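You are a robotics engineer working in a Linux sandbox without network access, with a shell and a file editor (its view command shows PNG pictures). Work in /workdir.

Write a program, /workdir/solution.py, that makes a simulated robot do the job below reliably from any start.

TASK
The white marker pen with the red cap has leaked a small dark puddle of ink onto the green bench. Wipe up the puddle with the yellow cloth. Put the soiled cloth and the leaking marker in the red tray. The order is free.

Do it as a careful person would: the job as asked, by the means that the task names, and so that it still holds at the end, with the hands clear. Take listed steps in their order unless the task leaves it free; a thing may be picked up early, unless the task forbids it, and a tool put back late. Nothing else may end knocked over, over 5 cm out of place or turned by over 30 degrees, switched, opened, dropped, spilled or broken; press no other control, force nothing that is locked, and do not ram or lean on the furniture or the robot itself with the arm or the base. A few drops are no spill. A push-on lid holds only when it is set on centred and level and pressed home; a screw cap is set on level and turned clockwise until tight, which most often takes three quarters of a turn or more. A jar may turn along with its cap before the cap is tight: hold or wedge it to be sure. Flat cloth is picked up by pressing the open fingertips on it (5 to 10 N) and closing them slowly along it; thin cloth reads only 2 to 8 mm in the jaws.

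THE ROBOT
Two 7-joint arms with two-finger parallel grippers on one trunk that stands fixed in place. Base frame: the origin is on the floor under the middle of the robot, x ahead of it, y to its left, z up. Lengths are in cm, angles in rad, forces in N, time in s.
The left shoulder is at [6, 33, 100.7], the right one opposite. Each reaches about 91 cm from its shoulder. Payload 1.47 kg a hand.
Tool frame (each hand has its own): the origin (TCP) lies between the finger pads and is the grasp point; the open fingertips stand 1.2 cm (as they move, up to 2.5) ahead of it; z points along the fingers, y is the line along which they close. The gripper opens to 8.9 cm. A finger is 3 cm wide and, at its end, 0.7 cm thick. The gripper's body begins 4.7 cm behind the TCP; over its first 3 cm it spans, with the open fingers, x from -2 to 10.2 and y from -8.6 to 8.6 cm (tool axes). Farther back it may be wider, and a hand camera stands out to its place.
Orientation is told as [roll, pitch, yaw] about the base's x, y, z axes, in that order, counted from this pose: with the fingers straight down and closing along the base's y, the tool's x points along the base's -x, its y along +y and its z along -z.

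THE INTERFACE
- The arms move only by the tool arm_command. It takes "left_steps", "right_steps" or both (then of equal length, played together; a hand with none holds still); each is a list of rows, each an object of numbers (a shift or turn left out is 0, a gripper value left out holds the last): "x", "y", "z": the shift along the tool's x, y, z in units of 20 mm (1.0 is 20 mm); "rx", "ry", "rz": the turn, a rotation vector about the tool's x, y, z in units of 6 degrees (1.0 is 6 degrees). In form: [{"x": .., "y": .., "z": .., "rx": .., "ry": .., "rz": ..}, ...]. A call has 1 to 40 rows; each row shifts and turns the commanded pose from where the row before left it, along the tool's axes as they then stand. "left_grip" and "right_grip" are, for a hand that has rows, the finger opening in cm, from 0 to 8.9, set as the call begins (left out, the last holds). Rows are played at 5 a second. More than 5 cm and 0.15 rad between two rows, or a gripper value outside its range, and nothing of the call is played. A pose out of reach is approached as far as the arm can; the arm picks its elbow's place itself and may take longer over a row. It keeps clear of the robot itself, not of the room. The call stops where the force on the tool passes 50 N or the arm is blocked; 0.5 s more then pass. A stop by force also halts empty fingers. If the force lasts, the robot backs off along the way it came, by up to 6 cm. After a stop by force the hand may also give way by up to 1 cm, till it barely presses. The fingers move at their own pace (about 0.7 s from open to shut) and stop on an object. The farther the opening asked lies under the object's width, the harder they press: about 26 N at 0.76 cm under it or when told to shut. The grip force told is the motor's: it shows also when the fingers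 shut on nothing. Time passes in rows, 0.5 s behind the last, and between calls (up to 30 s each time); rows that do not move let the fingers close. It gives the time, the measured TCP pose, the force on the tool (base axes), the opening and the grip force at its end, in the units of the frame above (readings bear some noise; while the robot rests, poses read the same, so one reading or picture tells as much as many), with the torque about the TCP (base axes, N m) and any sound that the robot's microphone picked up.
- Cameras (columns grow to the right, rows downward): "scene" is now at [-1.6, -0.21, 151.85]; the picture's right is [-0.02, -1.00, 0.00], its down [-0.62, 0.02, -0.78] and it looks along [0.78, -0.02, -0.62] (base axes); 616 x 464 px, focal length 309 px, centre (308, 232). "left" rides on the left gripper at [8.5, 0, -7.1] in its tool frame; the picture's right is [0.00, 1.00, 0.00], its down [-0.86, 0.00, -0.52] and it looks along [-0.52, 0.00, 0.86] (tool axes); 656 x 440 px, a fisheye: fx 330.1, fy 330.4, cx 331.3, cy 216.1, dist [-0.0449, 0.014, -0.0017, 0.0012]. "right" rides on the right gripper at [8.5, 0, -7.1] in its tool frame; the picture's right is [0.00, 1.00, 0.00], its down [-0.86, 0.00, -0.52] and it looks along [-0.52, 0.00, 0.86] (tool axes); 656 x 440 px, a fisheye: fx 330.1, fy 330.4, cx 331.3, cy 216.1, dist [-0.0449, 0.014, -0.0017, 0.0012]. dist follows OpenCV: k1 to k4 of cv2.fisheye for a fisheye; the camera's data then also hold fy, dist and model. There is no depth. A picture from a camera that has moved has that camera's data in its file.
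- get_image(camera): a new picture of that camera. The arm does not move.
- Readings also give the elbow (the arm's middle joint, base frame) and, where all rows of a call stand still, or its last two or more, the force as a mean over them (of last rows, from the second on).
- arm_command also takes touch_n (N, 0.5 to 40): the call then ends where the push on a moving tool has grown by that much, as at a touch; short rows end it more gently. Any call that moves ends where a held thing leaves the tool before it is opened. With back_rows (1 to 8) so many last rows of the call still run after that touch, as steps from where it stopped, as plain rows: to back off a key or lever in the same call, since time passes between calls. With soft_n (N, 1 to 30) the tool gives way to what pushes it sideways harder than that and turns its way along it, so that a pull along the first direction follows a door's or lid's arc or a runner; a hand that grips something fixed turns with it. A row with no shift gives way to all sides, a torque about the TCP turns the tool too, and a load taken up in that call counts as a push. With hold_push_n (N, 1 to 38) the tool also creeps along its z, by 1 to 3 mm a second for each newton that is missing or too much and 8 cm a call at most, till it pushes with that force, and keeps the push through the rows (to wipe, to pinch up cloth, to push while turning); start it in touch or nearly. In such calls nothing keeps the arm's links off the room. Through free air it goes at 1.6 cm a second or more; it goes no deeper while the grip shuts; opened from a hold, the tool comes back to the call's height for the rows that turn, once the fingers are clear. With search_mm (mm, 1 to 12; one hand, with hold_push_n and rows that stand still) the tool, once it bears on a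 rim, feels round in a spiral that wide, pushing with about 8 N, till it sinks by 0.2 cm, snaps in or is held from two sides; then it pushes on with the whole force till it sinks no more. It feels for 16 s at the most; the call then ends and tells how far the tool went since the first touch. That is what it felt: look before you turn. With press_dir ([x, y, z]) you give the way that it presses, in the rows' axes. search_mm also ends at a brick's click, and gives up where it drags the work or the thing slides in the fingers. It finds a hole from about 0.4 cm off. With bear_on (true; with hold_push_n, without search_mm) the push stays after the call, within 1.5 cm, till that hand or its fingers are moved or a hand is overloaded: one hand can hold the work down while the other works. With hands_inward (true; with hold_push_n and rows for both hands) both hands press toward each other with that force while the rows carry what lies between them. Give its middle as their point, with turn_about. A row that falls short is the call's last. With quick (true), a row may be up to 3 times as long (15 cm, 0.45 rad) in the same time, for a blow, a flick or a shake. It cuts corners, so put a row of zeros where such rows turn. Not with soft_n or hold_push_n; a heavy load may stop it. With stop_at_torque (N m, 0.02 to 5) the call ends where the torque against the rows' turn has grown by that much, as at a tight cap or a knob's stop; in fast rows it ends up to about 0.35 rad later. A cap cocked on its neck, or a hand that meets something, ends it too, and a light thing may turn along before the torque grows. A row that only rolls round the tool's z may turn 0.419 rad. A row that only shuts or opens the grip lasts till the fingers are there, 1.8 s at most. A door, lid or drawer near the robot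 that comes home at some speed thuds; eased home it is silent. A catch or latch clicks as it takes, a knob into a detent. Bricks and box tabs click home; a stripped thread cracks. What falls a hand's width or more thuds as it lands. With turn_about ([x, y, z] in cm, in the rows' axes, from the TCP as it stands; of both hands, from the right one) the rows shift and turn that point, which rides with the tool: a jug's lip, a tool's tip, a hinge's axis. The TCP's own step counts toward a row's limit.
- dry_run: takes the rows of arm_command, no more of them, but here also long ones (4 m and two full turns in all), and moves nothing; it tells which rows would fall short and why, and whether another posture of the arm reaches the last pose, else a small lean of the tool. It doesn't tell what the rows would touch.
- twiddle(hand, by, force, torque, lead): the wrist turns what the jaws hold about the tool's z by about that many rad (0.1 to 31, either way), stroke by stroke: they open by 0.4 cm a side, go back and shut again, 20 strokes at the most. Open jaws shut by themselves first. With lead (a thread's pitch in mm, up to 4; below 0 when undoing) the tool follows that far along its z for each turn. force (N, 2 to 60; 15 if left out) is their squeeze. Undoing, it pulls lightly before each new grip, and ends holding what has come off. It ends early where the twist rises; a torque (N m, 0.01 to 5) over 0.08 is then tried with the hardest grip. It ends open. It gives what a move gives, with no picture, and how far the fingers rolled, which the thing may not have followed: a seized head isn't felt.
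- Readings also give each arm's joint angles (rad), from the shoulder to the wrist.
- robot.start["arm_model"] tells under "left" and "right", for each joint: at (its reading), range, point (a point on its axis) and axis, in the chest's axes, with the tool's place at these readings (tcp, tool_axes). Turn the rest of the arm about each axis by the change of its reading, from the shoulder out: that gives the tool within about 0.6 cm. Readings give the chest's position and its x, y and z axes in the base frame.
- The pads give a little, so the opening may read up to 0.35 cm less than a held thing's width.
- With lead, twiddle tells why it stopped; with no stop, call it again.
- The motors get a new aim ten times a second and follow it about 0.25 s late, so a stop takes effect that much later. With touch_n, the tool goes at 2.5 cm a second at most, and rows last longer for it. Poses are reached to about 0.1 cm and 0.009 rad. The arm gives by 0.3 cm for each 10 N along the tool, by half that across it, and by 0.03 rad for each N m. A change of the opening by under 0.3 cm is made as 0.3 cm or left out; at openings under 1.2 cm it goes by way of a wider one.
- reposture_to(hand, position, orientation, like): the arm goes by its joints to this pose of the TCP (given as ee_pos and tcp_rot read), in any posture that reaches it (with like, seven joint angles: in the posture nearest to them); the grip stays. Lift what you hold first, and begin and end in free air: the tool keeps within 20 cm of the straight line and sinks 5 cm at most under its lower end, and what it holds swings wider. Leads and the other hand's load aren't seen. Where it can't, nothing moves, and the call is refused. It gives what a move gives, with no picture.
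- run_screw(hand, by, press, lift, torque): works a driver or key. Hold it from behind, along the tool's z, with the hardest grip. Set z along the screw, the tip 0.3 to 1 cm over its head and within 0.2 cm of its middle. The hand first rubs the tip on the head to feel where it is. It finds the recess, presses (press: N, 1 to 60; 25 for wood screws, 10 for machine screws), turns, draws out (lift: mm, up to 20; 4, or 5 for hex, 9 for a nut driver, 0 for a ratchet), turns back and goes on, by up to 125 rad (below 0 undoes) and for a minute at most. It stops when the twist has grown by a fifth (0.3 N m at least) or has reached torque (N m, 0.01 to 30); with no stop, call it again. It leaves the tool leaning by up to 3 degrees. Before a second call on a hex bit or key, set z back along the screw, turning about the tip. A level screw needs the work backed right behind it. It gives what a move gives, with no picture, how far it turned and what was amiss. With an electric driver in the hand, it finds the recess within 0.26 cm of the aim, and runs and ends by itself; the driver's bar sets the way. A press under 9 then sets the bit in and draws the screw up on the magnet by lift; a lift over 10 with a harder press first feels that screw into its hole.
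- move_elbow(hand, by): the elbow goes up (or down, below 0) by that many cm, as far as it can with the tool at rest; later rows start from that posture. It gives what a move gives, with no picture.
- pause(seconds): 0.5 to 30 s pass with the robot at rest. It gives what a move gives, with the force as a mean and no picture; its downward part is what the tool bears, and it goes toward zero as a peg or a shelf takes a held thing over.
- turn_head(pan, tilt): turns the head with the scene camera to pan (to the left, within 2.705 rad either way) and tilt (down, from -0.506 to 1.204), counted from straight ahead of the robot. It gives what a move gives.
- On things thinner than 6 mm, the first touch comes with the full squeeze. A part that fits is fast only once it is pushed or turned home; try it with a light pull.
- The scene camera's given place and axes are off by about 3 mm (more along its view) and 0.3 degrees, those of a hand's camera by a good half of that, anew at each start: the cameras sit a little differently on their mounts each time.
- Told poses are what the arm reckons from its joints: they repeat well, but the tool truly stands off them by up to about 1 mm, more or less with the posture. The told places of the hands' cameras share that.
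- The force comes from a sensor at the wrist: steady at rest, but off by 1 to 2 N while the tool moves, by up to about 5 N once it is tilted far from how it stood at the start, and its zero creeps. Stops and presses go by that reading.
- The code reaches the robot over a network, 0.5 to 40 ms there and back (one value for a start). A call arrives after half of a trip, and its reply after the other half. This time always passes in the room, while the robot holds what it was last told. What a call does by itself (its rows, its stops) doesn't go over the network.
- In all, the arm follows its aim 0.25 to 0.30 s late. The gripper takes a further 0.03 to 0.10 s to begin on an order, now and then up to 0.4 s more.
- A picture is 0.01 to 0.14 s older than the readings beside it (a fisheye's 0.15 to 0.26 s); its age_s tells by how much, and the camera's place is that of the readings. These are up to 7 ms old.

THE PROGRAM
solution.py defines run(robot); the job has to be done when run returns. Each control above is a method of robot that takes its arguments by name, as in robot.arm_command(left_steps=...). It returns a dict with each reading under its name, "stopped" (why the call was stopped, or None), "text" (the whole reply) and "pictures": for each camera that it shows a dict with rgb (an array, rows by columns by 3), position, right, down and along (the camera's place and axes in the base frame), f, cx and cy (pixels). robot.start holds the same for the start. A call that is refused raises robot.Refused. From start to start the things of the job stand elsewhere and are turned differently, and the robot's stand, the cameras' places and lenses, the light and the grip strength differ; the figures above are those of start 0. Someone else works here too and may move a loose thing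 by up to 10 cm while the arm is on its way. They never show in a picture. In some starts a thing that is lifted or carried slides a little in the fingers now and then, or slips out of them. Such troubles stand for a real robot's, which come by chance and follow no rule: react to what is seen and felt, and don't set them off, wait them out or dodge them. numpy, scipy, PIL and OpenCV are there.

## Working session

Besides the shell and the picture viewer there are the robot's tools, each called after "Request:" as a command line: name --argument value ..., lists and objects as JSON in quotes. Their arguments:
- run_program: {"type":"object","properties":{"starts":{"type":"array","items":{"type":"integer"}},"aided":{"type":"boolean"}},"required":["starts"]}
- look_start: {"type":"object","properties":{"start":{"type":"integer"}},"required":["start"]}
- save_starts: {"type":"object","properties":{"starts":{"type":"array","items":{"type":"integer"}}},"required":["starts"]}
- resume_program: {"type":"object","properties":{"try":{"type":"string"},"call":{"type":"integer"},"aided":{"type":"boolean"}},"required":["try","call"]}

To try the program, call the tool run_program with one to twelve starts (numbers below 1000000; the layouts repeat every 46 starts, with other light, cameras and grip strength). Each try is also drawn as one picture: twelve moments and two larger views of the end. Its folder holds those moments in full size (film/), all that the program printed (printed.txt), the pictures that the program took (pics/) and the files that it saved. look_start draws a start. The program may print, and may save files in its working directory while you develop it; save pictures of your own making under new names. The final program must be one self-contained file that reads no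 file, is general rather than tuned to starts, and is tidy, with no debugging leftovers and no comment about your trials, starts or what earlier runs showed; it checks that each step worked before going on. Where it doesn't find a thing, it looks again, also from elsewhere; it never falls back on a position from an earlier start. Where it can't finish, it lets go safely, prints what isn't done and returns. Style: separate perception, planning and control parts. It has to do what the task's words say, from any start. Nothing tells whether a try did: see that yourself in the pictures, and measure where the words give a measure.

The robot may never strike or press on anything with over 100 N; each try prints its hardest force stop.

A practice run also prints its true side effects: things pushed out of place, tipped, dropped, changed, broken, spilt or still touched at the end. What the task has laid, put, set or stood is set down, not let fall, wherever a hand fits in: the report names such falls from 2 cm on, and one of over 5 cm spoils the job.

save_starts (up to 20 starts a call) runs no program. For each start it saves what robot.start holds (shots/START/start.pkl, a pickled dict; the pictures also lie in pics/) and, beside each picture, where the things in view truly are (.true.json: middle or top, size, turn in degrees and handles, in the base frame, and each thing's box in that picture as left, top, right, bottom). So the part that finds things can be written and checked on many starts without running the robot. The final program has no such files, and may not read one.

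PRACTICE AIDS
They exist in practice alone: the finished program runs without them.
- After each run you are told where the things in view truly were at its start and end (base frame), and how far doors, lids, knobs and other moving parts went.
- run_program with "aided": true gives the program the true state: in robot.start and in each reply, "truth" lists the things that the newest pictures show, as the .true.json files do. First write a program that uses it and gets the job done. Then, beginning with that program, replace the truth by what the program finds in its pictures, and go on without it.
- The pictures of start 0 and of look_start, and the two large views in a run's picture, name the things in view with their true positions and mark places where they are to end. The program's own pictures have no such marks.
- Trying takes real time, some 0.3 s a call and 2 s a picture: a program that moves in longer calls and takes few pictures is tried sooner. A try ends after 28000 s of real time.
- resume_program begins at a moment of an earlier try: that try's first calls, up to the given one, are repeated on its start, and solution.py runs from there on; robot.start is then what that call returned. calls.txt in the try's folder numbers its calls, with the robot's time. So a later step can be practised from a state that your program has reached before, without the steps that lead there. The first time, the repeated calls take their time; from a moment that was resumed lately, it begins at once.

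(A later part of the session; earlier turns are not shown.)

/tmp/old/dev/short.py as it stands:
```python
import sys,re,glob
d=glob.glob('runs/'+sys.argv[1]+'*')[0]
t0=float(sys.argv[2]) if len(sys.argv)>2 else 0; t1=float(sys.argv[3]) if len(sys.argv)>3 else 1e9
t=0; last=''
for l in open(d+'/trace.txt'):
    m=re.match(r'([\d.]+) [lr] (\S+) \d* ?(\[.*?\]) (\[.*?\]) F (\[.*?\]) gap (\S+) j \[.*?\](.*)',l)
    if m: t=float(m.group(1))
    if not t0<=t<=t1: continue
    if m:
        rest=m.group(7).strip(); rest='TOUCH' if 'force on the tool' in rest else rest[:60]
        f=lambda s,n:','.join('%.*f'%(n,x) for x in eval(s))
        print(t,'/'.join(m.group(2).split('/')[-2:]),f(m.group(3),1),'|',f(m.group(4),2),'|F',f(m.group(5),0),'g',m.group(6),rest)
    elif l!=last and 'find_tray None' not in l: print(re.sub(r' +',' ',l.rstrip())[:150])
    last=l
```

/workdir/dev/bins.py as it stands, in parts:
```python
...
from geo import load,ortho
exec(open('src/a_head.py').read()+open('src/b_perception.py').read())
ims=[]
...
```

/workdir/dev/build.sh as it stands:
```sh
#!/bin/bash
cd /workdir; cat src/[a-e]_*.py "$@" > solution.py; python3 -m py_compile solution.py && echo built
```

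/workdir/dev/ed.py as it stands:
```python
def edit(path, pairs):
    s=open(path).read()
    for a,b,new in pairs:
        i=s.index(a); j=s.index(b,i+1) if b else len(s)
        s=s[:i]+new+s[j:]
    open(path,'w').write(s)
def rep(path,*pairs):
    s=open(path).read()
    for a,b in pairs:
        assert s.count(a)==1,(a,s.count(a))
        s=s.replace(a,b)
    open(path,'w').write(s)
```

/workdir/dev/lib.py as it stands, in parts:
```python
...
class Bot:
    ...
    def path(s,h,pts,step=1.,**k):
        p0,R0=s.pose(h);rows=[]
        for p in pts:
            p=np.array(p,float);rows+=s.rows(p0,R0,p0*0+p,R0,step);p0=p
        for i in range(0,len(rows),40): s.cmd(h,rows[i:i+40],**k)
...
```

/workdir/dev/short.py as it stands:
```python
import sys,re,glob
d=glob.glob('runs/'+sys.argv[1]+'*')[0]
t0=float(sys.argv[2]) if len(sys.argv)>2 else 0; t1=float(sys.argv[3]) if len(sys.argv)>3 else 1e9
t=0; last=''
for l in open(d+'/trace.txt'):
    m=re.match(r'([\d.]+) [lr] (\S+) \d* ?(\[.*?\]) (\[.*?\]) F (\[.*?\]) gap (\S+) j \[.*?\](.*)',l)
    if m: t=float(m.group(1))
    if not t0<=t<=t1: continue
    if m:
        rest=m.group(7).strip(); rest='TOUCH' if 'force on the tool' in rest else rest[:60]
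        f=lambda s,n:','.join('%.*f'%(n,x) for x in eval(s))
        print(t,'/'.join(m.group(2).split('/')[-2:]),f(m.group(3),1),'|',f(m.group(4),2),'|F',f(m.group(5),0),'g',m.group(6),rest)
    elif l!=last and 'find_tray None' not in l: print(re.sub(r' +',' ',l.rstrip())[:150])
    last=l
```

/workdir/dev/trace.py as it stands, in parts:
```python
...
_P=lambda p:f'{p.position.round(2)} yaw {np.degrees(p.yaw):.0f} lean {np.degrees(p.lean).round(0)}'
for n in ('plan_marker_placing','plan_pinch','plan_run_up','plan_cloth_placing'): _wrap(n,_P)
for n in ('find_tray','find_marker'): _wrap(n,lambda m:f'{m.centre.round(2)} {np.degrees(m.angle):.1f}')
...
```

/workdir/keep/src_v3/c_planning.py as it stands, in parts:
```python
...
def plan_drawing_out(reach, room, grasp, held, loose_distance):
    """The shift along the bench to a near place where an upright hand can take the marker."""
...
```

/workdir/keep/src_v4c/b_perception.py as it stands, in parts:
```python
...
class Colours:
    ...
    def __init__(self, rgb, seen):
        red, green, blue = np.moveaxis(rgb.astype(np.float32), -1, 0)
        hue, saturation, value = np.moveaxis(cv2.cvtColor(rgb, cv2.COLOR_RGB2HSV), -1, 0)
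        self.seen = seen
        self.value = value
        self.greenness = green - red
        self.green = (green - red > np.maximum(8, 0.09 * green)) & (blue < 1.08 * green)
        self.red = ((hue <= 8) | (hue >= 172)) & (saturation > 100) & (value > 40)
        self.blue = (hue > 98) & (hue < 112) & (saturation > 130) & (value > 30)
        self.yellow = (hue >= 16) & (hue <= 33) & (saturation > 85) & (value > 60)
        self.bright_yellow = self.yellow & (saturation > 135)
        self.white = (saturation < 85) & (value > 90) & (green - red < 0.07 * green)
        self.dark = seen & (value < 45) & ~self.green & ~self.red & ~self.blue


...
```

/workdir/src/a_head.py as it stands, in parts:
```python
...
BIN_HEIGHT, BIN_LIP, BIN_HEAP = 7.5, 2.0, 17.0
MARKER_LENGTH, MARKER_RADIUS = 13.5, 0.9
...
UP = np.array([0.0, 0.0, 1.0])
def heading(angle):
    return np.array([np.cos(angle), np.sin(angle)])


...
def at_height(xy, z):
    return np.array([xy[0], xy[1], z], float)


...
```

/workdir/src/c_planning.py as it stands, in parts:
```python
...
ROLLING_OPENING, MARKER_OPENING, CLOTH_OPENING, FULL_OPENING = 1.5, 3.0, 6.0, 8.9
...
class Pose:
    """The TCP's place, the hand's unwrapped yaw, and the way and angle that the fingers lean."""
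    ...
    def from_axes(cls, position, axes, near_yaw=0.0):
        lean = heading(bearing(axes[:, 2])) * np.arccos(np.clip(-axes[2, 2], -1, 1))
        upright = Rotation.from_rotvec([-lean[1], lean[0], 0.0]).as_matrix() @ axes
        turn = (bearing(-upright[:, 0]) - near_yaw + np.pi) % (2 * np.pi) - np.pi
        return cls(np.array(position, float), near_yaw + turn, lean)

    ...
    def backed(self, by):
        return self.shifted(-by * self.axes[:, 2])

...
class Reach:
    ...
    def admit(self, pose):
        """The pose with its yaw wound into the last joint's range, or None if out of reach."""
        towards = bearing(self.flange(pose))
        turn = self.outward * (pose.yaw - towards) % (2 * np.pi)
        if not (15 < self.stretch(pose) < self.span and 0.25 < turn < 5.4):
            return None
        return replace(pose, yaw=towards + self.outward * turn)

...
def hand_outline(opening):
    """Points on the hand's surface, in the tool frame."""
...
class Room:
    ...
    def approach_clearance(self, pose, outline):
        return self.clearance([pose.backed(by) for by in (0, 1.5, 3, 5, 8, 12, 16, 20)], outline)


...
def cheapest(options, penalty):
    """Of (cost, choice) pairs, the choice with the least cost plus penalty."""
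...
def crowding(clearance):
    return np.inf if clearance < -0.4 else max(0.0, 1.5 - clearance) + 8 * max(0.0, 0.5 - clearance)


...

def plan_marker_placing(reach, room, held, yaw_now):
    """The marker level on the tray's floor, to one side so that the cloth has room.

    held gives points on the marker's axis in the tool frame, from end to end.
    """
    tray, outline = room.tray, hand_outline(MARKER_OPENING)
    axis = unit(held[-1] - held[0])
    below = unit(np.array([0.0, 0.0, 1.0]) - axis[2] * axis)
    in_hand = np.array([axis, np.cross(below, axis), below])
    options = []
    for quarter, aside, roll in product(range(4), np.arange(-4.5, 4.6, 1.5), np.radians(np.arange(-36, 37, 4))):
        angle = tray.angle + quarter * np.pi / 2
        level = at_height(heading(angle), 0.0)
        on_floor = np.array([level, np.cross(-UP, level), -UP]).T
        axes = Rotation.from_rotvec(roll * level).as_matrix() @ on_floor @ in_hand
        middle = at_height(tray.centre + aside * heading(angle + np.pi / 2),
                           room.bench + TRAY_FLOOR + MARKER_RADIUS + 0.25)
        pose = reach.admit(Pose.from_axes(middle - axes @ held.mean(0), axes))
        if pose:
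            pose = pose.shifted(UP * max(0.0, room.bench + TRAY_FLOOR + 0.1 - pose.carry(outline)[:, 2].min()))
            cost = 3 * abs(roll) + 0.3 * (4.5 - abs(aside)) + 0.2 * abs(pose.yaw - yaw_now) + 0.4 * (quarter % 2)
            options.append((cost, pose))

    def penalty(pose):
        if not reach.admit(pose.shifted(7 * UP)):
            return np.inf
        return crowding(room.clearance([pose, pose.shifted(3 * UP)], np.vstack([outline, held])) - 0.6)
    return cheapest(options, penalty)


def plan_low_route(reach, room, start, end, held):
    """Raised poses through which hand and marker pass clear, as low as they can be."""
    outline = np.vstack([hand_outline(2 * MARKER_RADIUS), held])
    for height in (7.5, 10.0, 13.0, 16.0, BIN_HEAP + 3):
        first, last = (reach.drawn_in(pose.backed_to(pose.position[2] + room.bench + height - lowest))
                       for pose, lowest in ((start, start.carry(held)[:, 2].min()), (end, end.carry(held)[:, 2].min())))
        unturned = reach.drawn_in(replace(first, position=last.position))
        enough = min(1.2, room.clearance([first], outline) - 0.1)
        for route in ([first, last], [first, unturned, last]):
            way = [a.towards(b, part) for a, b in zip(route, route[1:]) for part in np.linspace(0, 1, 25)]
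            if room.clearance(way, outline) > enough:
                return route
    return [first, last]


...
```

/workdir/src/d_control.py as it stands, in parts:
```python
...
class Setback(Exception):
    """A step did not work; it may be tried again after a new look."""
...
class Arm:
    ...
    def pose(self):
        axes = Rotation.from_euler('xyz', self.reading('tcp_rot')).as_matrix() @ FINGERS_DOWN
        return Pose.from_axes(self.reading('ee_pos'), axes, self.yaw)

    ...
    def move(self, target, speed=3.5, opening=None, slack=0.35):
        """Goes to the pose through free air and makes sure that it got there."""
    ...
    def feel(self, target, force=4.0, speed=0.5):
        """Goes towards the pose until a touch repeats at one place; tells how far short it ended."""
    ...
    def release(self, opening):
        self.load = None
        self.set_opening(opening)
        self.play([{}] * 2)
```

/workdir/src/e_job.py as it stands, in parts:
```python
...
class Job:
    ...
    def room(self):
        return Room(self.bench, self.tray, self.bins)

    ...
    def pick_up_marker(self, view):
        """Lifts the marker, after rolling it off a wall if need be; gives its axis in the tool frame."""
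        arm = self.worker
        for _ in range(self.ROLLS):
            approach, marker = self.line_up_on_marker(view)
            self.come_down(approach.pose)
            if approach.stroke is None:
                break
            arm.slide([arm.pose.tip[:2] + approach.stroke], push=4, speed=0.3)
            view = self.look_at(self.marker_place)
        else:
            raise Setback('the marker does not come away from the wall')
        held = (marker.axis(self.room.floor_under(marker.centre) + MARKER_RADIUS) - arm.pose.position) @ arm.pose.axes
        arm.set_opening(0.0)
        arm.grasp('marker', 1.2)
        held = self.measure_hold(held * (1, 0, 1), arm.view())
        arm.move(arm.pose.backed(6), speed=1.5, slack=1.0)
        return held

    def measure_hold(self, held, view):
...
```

View /workdir/v/m.png

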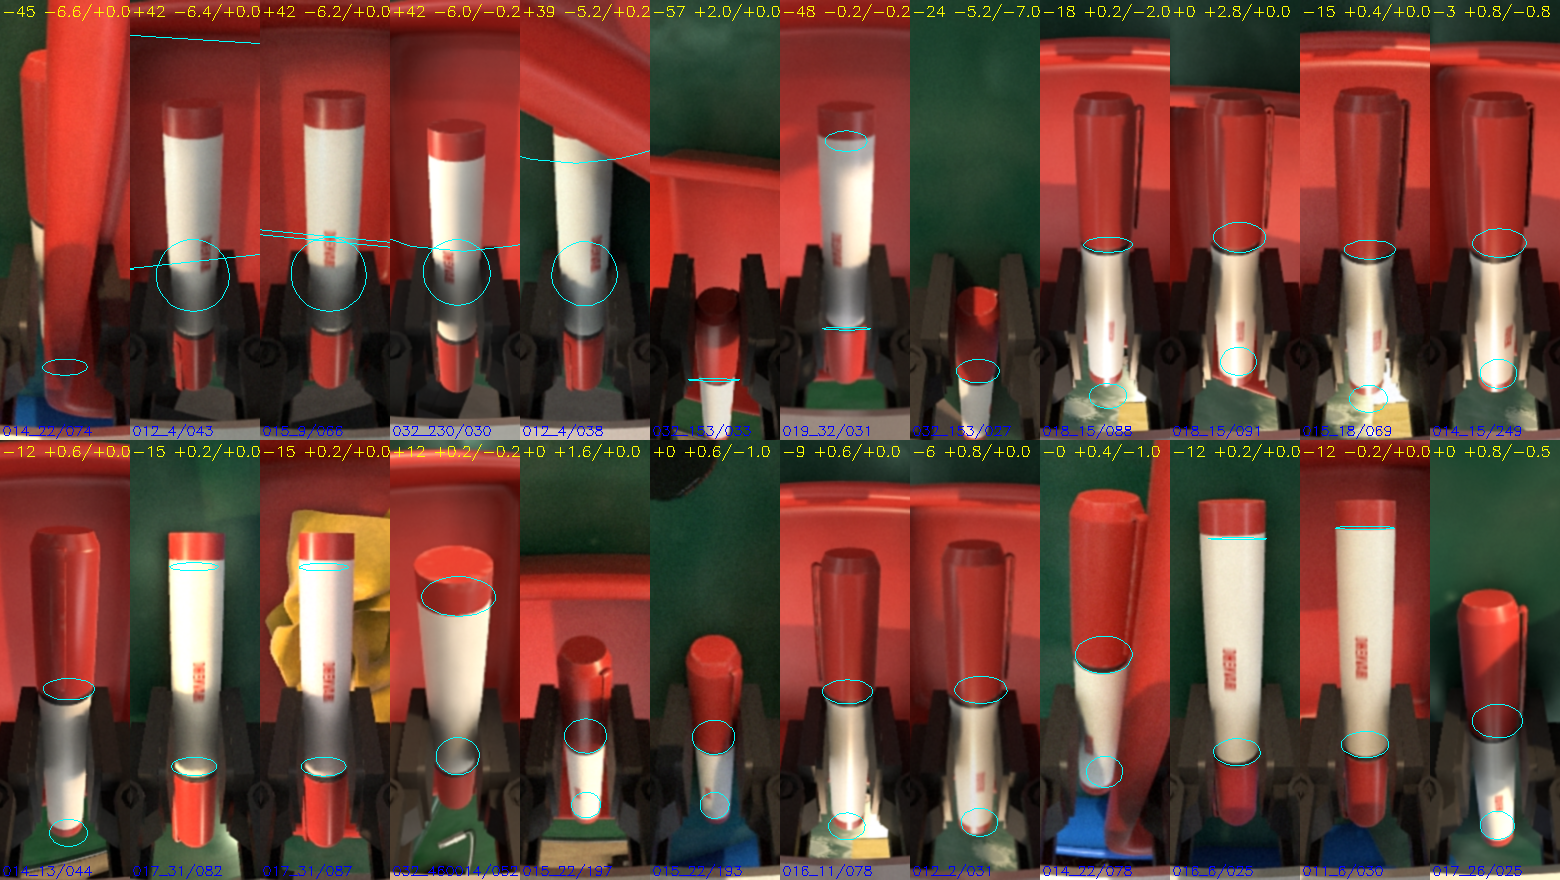

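```bash
cd /workdir && cp src/b_perception.py /tmp/b_swing.py && cp keep/src_v4c/b_perception.py src/b_perception.py && cat > /tmp/e10.py <<'EOF'
import sys; sys.path.insert(0,'dev')
from ed import *
rep('src/b_perception.py',("        self.greenness = green - red\n",""))
rep('src/c_planning.py',('def plan_marker_placing(','''def plan_drawing_out(reach, room, pose, held):
    """The pose nearby from which the held marker can go up without catching under a rim."""
    lengthened = held + 0.08 * (held - held.mean(0))
    outline = np.vstack([hand_outline(2 * MARKER_RADIUS), lengthened + (0, 1.3, 0), lengthened - (0, 1.3, 0)])
    options = []
    for by, way, turn in product(np.arange(0.0, 4.1, 0.5), np.arange(12) * np.pi / 6, (0.0, -0.3, 0.3, -0.6, 0.6)):
        axes = Rotation.from_rotvec(turn * UP).as_matrix() @ pose.axes
        out = reach.admit(Pose.from_axes(pose.position + at_height(by * heading(way), 0.3), axes))
        if out:
            options.append((1.5 * by + 6 * abs(turn), out))
    return cheapest(options, lambda out: crowding(room.approach_clearance(out, outline))) or pose


def plan_marker_placing('''),
("for height in (7.5, 10.0, 13.0, 16.0, BIN_HEAP + 3):","for height in (9.0, 11.0, 13.0, 16.0, BIN_HEAP + 3):"))
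rep('src/e_job.py',("""        arm.move(arm.pose.backed(6), speed=1.5, slack=1.0)
        return held
""","""        if abs(held.mean(0)[0]) > 5.5:
            arm.release(MARKER_OPENING)
            raise Setback('the fingers have only the tip of the marker')
        out = plan_drawing_out(arm.reach, self.room, arm.pose, held)
        arm.feel(out)
        if arm.feel(out.backed(7.5)) > 1.5:
            raise Setback('the marker catches on something')
        return held
"""))
rep('dev/trace.py',("'plan_run_up',","'plan_run_up','plan_drawing_out',"))
EOF
python3 /tmp/e10.py; dev/build.sh dev/trace.py
```

```text
built
```

Request:
run_program --starts '[460014,153,47]'

```text
start 460014: the program ran to its end; ended at 143 s after 77 calls; force stops 0; side effects: none; picture: runs/033_start460014/film.png
truly, at the start (base frame, cm): cleaning cloth middle [56.8, 24.8, 76.1], its own corners [[46.7, 32.8, 76.1], [48.7, 15.2, 76.1], [66.3, 17.0, 76.1], [64.4, 34.6, 76.1]], 100% lying open; reject tray middle [70.0, -12.0, 78.7], turned 0.0 degrees; marker pen middle [52.2, -19.3, 76.9], turned -64.0 degrees; lamp bracket middle [57.2, -40.6, 84.6], turned 112.0 degrees; lamp bracket middle [58.2, -43.1, 90.0], turned 85.0 degrees; lamp bracket middle [55.4, -44.9, 89.6], turned 83.0 degrees; lamp bracket middle [59.6, -40.7, 87.4], turned -99.0 degrees; lamp bracket middle [55.6, -41.2, 83.1], turned -26.0 degrees; lamp bracket middle [55.5, -43.9, 84.1], turned -45.0 degrees; lamp bracket middle [60.8, -41.9, 84.1], turned 6.0 degrees; thumb screw middle [59.8, 5.5, 76.8], turned -10.0 degrees; lamp bracket middle [56.5, -48.4, 86.0], turned -24.0 degrees; thumb screw middle [62.2, 9.2, 76.8], turned 170.0 degrees; lamp bracket middle [62.5, -39.6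, 81.4], turned 176.0 degrees; lamp bracket middle [67.6, -38.4, 87.5], turned -123.0 degrees; lamp bracket middle [58.3, -41.5, 79.9], turned 26.0 degrees
truly, at the end (base frame, cm): 
done

start 153: the program ran to its end; ended at 144 s after 78 calls; force stops 0; side effects: none; picture: runs/033_start153/film.png
truly, at the start (base frame, cm): 
truly, at the end (base frame, cm): 
done

start 47: the program ran to its end; ended at 366 s after 212 calls; force stops 0; side effects: none; picture: runs/033_start47/film.png
truly, at the start (base frame, cm): 
truly, at the end (base frame, cm): 
stow_marker: the hand met something on its way to the marker
stow_marker: the marker does not come away from the wall
stow_marker: the marker slipped out of the right hand
done
```

```bash
cd /workdir && python3 dev/short.py 033_start47 15 290 | grep -v "find_tray\|travel/move" | cut -c1-150
```

```text
16.1 feel_bench/feel 51.1,-21.1,78.5 | 0.00,0.00,-0.24 |F -0,-0,0 g 2.94 TOUCH
17.1 feel_bench/feel 51.0,-21.1,78.5 | 0.00,0.00,-0.24 |F -1,-0,1 g 2.94 TOUCH
 > find_marker [ 64.8 -34.1] -173.9
 > find_cloth [58.8 17.07] area 182.625
 > find_cloth [56.31 19.89] area 331.250
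 > find_cloth [56.44 20.16] area 344.562
 > find_cloth [57.79 19.87] area 355.500
 > find_marker [ 64.57 -33.87] -173.4
 > find_marker [ 64.57 -33.87] -173.4
 > plan_marker_grasp [ 64.53 -33.58 78.82] yaw -173 lean [ 1. -9.] stroke None
 > find_marker [ 65.02 -34.29] -172.8
31.6 come_down/move 64.5,-32.9,86.8 | 0.16,0.00,-3.03 |F -0,-0,0 g 2.94 
35.2 come_down/feel 64.5,-33.8,79.8 | 0.15,0.00,-3.02 |F 0,0,0 g 2.94 
36.5 come_down/feel 64.6,-33.9,79.6 | 0.15,0.00,-3.02 |F -0,0,0 g 2.94 TOUCH
37.7 come_down/feel 64.6,-33.8,79.6 | 0.15,0.00,-3.02 |F -0,0,0 g 2.94 TOUCH
!! stow_marker: the hand met something on its way to the marker
40.7 free_hands 64.3,-31.2,97.0 | 0.15,0.00,-3.02 |F 0,-0,-0 g 2.94 
 > find_marker [ 59.29 -37.61] -171.4
 > find_marker [ 59.29 -37.61] -171.4
 > plan_marker_grasp None
 > plan_rolling [ 59.16 -36.69 80.17] yaw -81 lean [ 2. -16.] stroke [-0.29256686 1.93931742]
 > find_marker [ 59.43 -37.1 ] -171.0
50.8 come_down/move 58.8,-34.1,87.8 | 0.00,-0.28,-1.42 |F 0,0,0 g 1.54 
54.2 come_down/feel 59.0,-35.9,81.0 | 0.00,-0.27,-1.42 |F -0,0,0 g 1.54 
56.2 come_down/feel 59.1,-36.3,80.0 | 0.00,-0.27,-1.42 |F -0,0,0 g 1.54 TOUCH
57.4 come_down/feel 59.2,-36.2,80.0 | -0.00,-0.28,-1.42 |F 0,0,0 g 1.54 TOUCH
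58.7 pick_up_marker/slide 59.2,-36.3,80.0 | -0.00,-0.28,-1.42 |F -2,0,4 g 1.57 
60.7 pick_up_marker/slide 58.9,-34.3,79.8 | -0.00,-0.28,-1.42 |F -0,-0,3 g 1.57 
 > find_marker [ 59.3 -37.6] -170.7
 > plan_marker_grasp None
 > plan_rolling [ 58.64 -36.34 79.98] yaw -81 lean [ 12. -22.] stroke [-0.30845622 1.88852084]
 > find_marker [ 59.62 -37.87] -172.1
69.0 come_down/move 57.0,-33.6,87.1 | 0.14,-0.42,-1.44 |F 0,0,0 g 1.47 
72.4 come_down/feel 58.6,-36.2,80.9 | 0.14,-0.42,-1.44 |F 0,-0,0 g 1.47 
74.5 come_down/feel 58.7,-36.7,79.9 | 0.15,-0.41,-1.44 |F -0,0,0 g 1.47 TOUCH
75.7 come_down/feel 58.7,-36.6,79.9 | 0.15,-0.41,-1.44 |F -0,1,-0 g 1.47 TOUCH
77.0 pick_up_marker/slide 58.7,-36.6,79.8 | 0.15,-0.41,-1.44 |F -3,1,5 g 1.47 
79.0 pick_up_marker/slide 58.4,-34.8,79.5 | 0.15,-0.41,-1.44 |F 0,0,1 g 1.47 
 > find_marker [ 59.25 -36.8 ] -171.0
 > plan_marker_grasp None
 > plan_rolling [ 59.1 -35.89 80.17] yaw -81 lean [ 3. -16.] stroke [-0.30701546 1.93708259]
 > find_marker [ 59.35 -36.86] -171.8
87.5 come_down/move 58.8,-33.7,87.8 | 0.00,-0.28,-1.42 |F -1,-0,0 g 1.47 
90.8 come_down/feel 59.0,-35.7,81.1 | 0.00,-0.28,-1.42 |F -0,0,0 g 1.47 
93.1 come_down/feel 59.1,-36.0,80.0 | -0.00,-0.28,-1.41 |F -0,0,0 g 1.47 TOUCH
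94.2 come_down/feel 59.1,-36.0,80.0 | 0.00,-0.28,-1.41 |F -0,0,0 g 1.47 TOUCH
95.6 pick_up_marker/slide 59.1,-36.0,80.0 | 0.00,-0.28,-1.42 |F -2,0,4 g 1.54 
97.6 pick_up_marker/slide 58.8,-34.1,79.5 | -0.01,-0.29,-1.40 |F -0,0,-0 g 1.47 
 > find_marker [ 59.5 -39.12] -170.2
 > plan_marker_grasp None
 > plan_rolling [ 59.13 -36.94 79.49] yaw -80 lean [ 6. -35.] stroke [-0.21528222 1.24787795]
 > find_marker [ 59.55 -38.74] -172.2
107.2 come_down/move 58.2,-32.0,85.8 | 0.00,-0.63,-1.40 |F 0,0,0 g 1.54 
110.5 come_down/feel 59.1,-35.9,80.3 | 0.00,-0.62,-1.40 |F 0,0,0 g 1.54 
113.5 come_down/feel 59.1,-37.0,79.0 | -0.00,-0.64,-1.39 |F -0,0,1 g 1.54 TOUCH
114.6 come_down/feel 59.2,-37.0,79.0 | 0.00,-0.63,-1.40 |F 0,0,0 g 1.54 TOUCH
115.9 pick_up_marker/slide 59.2,-36.9,79.0 | 0.00,-0.63,-1.40 |F -2,2,4 g 1.57 
117.3 pick_up_marker/slide 59.0,-36.1,78.9 | 0.00,-0.63,-1.40 |F -0,-3,4 g 1.54 
 > find_marker [ 59.47 -38.55] -170.1
 > plan_marker_grasp None
 > plan_rolling [ 59.11 -36.48 79.63] yaw -80 lean [ 5. -28.] stroke [-0.12942398 0.7419758 ]
 > find_marker [ 59.59 -38.95] -171.4
126.9 come_down/move 58.5,-33.2,86.7 | -0.00,-0.49,-1.39 |F -0,0,0 g 1.47 
130.3 come_down/feel 59.1,-36.5,80.5 | 0.01,-0.49,-1.40 |F -0,0,0 g 1.47 
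132.8 come_down/feel 59.2,-37.1,79.3 | 0.00,-0.49,-1.40 |F -0,0,1 g 1.47 TOUCH
133.9 come_down/feel 59.2,-37.1,79.3 | 0.00,-0.49,-1.40 |F -0,0,0 g 1.47 TOUCH
135.3 pick_up_marker/slide 59.2,-37.0,79.3 | 0.00,-0.49,-1.40 |F -1,0,4 g 1.47 
136.5 pick_up_marker/slide 59.0,-36.4,79.2 | 0.00,-0.49,-1.40 |F -0,1,1 g 1.47 
 > find_marker [ 59.32 -38.7 ] -170.5
 > plan_marker_grasp None
 > plan_rolling [ 59. -36.76 79.66] yaw -80 lean [ 6. -36.] stroke [-0.29942342 1.78406505]
 > find_marker [ 59.34 -38.77] -171.8
146.3 come_down/move 58.2,-32.0,86.1 | 0.00,-0.63,-1.41 |F 0,-0,0 g 1.57 
149.9 come_down/feel 59.0,-36.3,80.5 | 0.00,-0.62,-1.41 |F 0,0,0 g 1.57 
152.5 come_down/feel 59.2,-37.0,79.4 | 0.00,-0.63,-1.40 |F -0,0,1 g 1.57 TOUCH
153.7 come_down/feel 59.2,-37.1,79.4 | -0.00,-0.63,-1.40 |F 0,0,0 g 1.57 TOUCH
155.1 pick_up_marker/slide 59.2,-37.0,79.3 | 0.00,-0.63,-1.41 |F -1,0,4 g 1.57 
156.9 pick_up_marker/slide 58.9,-35.5,78.9 | 0.00,-0.64,-1.41 |F 0,-4,4 g 1.57 
!! stow_marker: the marker does not come away from the wall
 > find_marker [ 59.41 -38.28] -170.5
 > find_marker [ 59.41 -38.28] -170.5
 > plan_marker_grasp None
 > plan_rolling [ 58.68 -36.61 79.76] yaw -80 lean [ 13. -30.] stroke [-0.30653468 1.82244842]
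 > find_marker [ 59.57 -38.3 ] -172.4
169.4 come_down/move 56.9,-32.8,86.4 | 0.15,-0.56,-1.45 |F -0,-0,0 g 1.54 
172.8 come_down/feel 58.4,-36.1,80.7 | 0.16,-0.56,-1.45 |F -0,0,-0 g 1.54 
175.3 come_down/feel 58.8,-36.8,79.5 | 0.15,-0.56,-1.45 |F 0,1,1 g 1.54 TOUCH
176.4 come_down/feel 58.8,-36.7,79.5 | 0.15,-0.56,-1.45 |F -0,0,1 g 1.57 TOUCH
177.8 pick_up_marker/slide 58.8,-36.7,79.5 | 0.15,-0.56,-1.45 |F -1,0,4 g 1.57 
179.8 pick_up_marker/slide 58.5,-35.3,79.1 | 0.16,-0.56,-1.45 |F -0,-5,6 g 1.54 
 > find_marker [ 59.22 -38.24] -170.7
 > plan_marker_grasp None
 > plan_rolling [ 59.03 -37.11 80.1 ] yaw -81 lean [ 3. -20.] stroke [-0.31197247 1.91444003]
 > find_marker [ 59.37 -38.04] -171.0
191.0 come_down/move 58.6,-34.2,87.6 | -0.01,-0.34,-1.41 |F -0,-0,0 g 1.54 
194.4 come_down/feel 59.0,-36.5,81.0 | 0.00,-0.35,-1.40 |F -0,0,-0 g 1.54 
196.8 come_down/feel 59.1,-37.0,79.8 | -0.00,-0.35,-1.41 |F -0,0,0 g 1.54 TOUCH
197.9 come_down/feel 59.1,-37.0,79.8 | -0.00,-0.35,-1.41 |F -0,0,1 g 1.54 TOUCH
199.3 pick_up_marker/slide 59.1,-37.0,79.8 | -0.00,-0.36,-1.41 |F -1,0,4 g 1.54 
201.3 pick_up_marker/slide 58.7,-35.0,79.4 | 0.00,-0.35,-1.41 |F -0,0,1 g 1.54 
 > find_marker [ 59.13 -36.95] -171.8
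 > plan_marker_grasp None
 > plan_rolling [ 59. -36.03 80.17] yaw -82 lean [ 2. -16.] stroke [-0.28025119 1.94113542]
 > find_marker [ 59.28 -37.06] -171.3
211.2 come_down/move 58.7,-33.9,87.9 | 0.00,-0.28,-1.43 |F -0,0,0 g 1.44 
214.8 come_down/feel 59.0,-35.9,81.1 | -0.00,-0.28,-1.43 |F 0,0,0 g 1.44 
216.9 come_down/feel 59.0,-36.3,80.0 | 0.00,-0.28,-1.44 |F -0,0,0 g 1.44 TOUCH
217.8 come_down/feel 59.0,-36.3,80.0 | 0.00,-0.28,-1.43 |F -0,0,0 g 1.44 TOUCH
219.2 pick_up_marker/slide 59.1,-36.3,80.0 | 0.00,-0.28,-1.44 |F -3,0,5 g 1.47 
221.2 pick_up_marker/slide 58.6,-34.4,79.7 | 0.00,-0.28,-1.43 |F -1,-0,3 g 1.47 
 > find_marker [ 59.05 -36.43] -171.3
 > plan_marker_grasp [ 61.89 -35.15 79.13] yaw -171 lean [ 3. -21.] stroke None
 > find_marker [ 59.29 -37. ] -171.1
232.2 come_down/move 61.5,-32.8,86.6 | 0.37,-0.00,-2.99 |F -0,0,-0 g 2.94 
235.7 come_down/feel 61.9,-35.4,80.1 | 0.37,0.00,-2.99 |F 0,0,-0 g 2.94 
237.8 come_down/feel 62.0,-35.8,79.1 | 0.36,0.00,-2.98 |F -0,0,0 g 2.94 TOUCH
238.9 come_down/feel 62.0,-35.8,79.1 | 0.36,0.00,-2.98 |F -0,-0,0 g 2.94 TOUCH
240.1 pick_up_marker/set_opening 62.0,-35.8,79.1 | 0.37,0.00,-2.99 |F -0,0,0 g 1.66 
 > find_marker_shift 0.0
 > plan_drawing_out [ 61.98 -35.81 79.36] yaw -171 lean [ 3. -21.]
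241.0 pick_up_marker/feel 62.0,-35.8,79.3 | 0.37,0.00,-2.99 |F 0,0,-0 g 1.66 
244.1 pick_up_marker/feel 61.7,-33.6,85.2 | 0.36,0.00,-2.99 |F -0,0,0 g 0.0 stopped in row 14 (right hand): the held thing left the tool
245.2 pick_up_marker/feel 61.7,-33.6,85.2 | 0.37,0.00,-2.99 |F -0,0,0 g 0.0 
!! stow_marker: the marker slipped out of the right hand
247.6 free_hands 61.0,-29.1,97.1 | 0.37,0.00,-2.99 |F -0,-0,-0 g 3.01 
 > find_marker [ 60.05 -35.74] -170.0
 > find_marker [ 60.05 -35.74] -170.0
 > plan_marker_grasp [ 59.93 -35.06 79.06] yaw -170 lean [ 3. -18.] stroke None
 > find_marker [ 60.06 -35.61] -169.6
255.9 come_down/move 59.5,-32.5,86.7 | 0.31,0.00,-2.97 |F -0,0,1 g 2.94 
259.5 come_down/feel 59.9,-34.6,80.0 | 0.31,0.00,-2.97 |F 0,-0,0 g 2.94 
261.5 come_down/feel 60.0,-34.9,79.0 | 0.31,0.00,-2.97 |F -1,0,1 g 2.94 TOUCH
262.6 come_down/feel 60.0,-34.9,79.0 | 0.31,0.00,-2.97 |F -0,0,0 g 2.94 TOUCH
264.0 pick_up_marker/set_opening 60.0,-34.9,79.0 | 0.31,0.00,-2.97 |F -0,0,0 g 1.66 
 > find_marker_shift 0.0
 > plan_drawing_out [ 59.98 -34.91 79.32] yaw -170 lean [ 3. -18.]
264.9 pick_up_marker/feel 60.0,-34.9,79.3 | 0.31,0.00,-2.97 |F -0,0,0 g 1.66 
268.6 pick_up_marker/feel 59.6,-32.6,86.4 | 0.31,0.00,-2.97 |F -0,0,-0 g 1.66 
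 > plan_marker_placing [ 70.26 -15.12 79.69] yaw -180 lean [-0. 0.]
 > plan_low_route [array([ 59.5, -32.4, 87.2]), array([ 70.3, -15.1, 87.2])]
271.5 lay_marker_in_tray/move 70.2,-15.1,87.3 | 0.00,0.00,-3.14 |F -0,1,-0 g 1.66 
 > find_marker_shift 0.0
276.2 lay_marker_in_tray/feel 70.1,-15.1,79.7 | -0.00,0.00,-3.14 |F -0,0,-0 g 1.66 
277.4 release/set_opening 70.1,-15.1,79.8 | -0.00,0.00,3.14 |F 0,0,-0 g 2.94 
278.4 lay_marker_in_tray/release 70.1,-15.1,79.8 | -0.00,0.00,3.14 |F 0,0,-0 g 2.94 
280.1 lay_marker_in_tray/move 70.2,-15.1,89.7 | -0.00,0.00,3.14 |F 0,-0,0 g 2.94 
 > find_marker [ 71.95 -15.09] 179.8
 > find_puddle [53.57 -7.76] area 10.625
 > find_puddle [53.57 -7.76] area 10.625
 > find_cloth [57.66 20.02] area 335.562
 > plan_pinch [57.35 19.7 78.73] yaw -134 lean [7. 7.]
```

```bash
cd /workdir; ls; ls keep runs 2>/dev/null | head -80; wc -l src/*.py solution.py
```

```text
__pycache__
dev
keep
pics
runs
shots
solution.py
src
start0
v
keep:
sol_tmp.py
src_v2
src_v3
src_v4a
src_v4b
src_v4c

runs:
003_start0
004_start2
005_start1
006_start9
007_start0
007_start1
007_start2
007_start32
008_start0
008_start1
008_start2
008_start32
009_start12
009_start17
009_start18
009_start22
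009_start23
009_start26
009_start27
009_start3
009_start33
009_start4
009_start5
009_start9
010_start9
011_start10
011_start11
011_start12
011_start17
011_start22
011_start26
011_start3
011_start5
011_start6
011_start7
011_start8
011_start9
012_start0
012_start1
012_start13
012_start14
012_start15
012_start16
012_start18
012_start19
012_start2
012_start20
012_start21
012_start4
013_start23
013_start24
013_start25
013_start27
014_start10
014_start11
014_start12
014_start13
014_start15
014_start22
014_start8
014_start9
015_start0
015_start13
015_start18
015_start22
015_start3
015_start4
015_start7
015_start9
016_start10
016_start11
    44 src/a_head.py
   356 src/b_perception.py
   416 src/c_planning.py
   161 src/d_control.py
   534 src/e_job.py
  1556 solution.py
  3067 total
```

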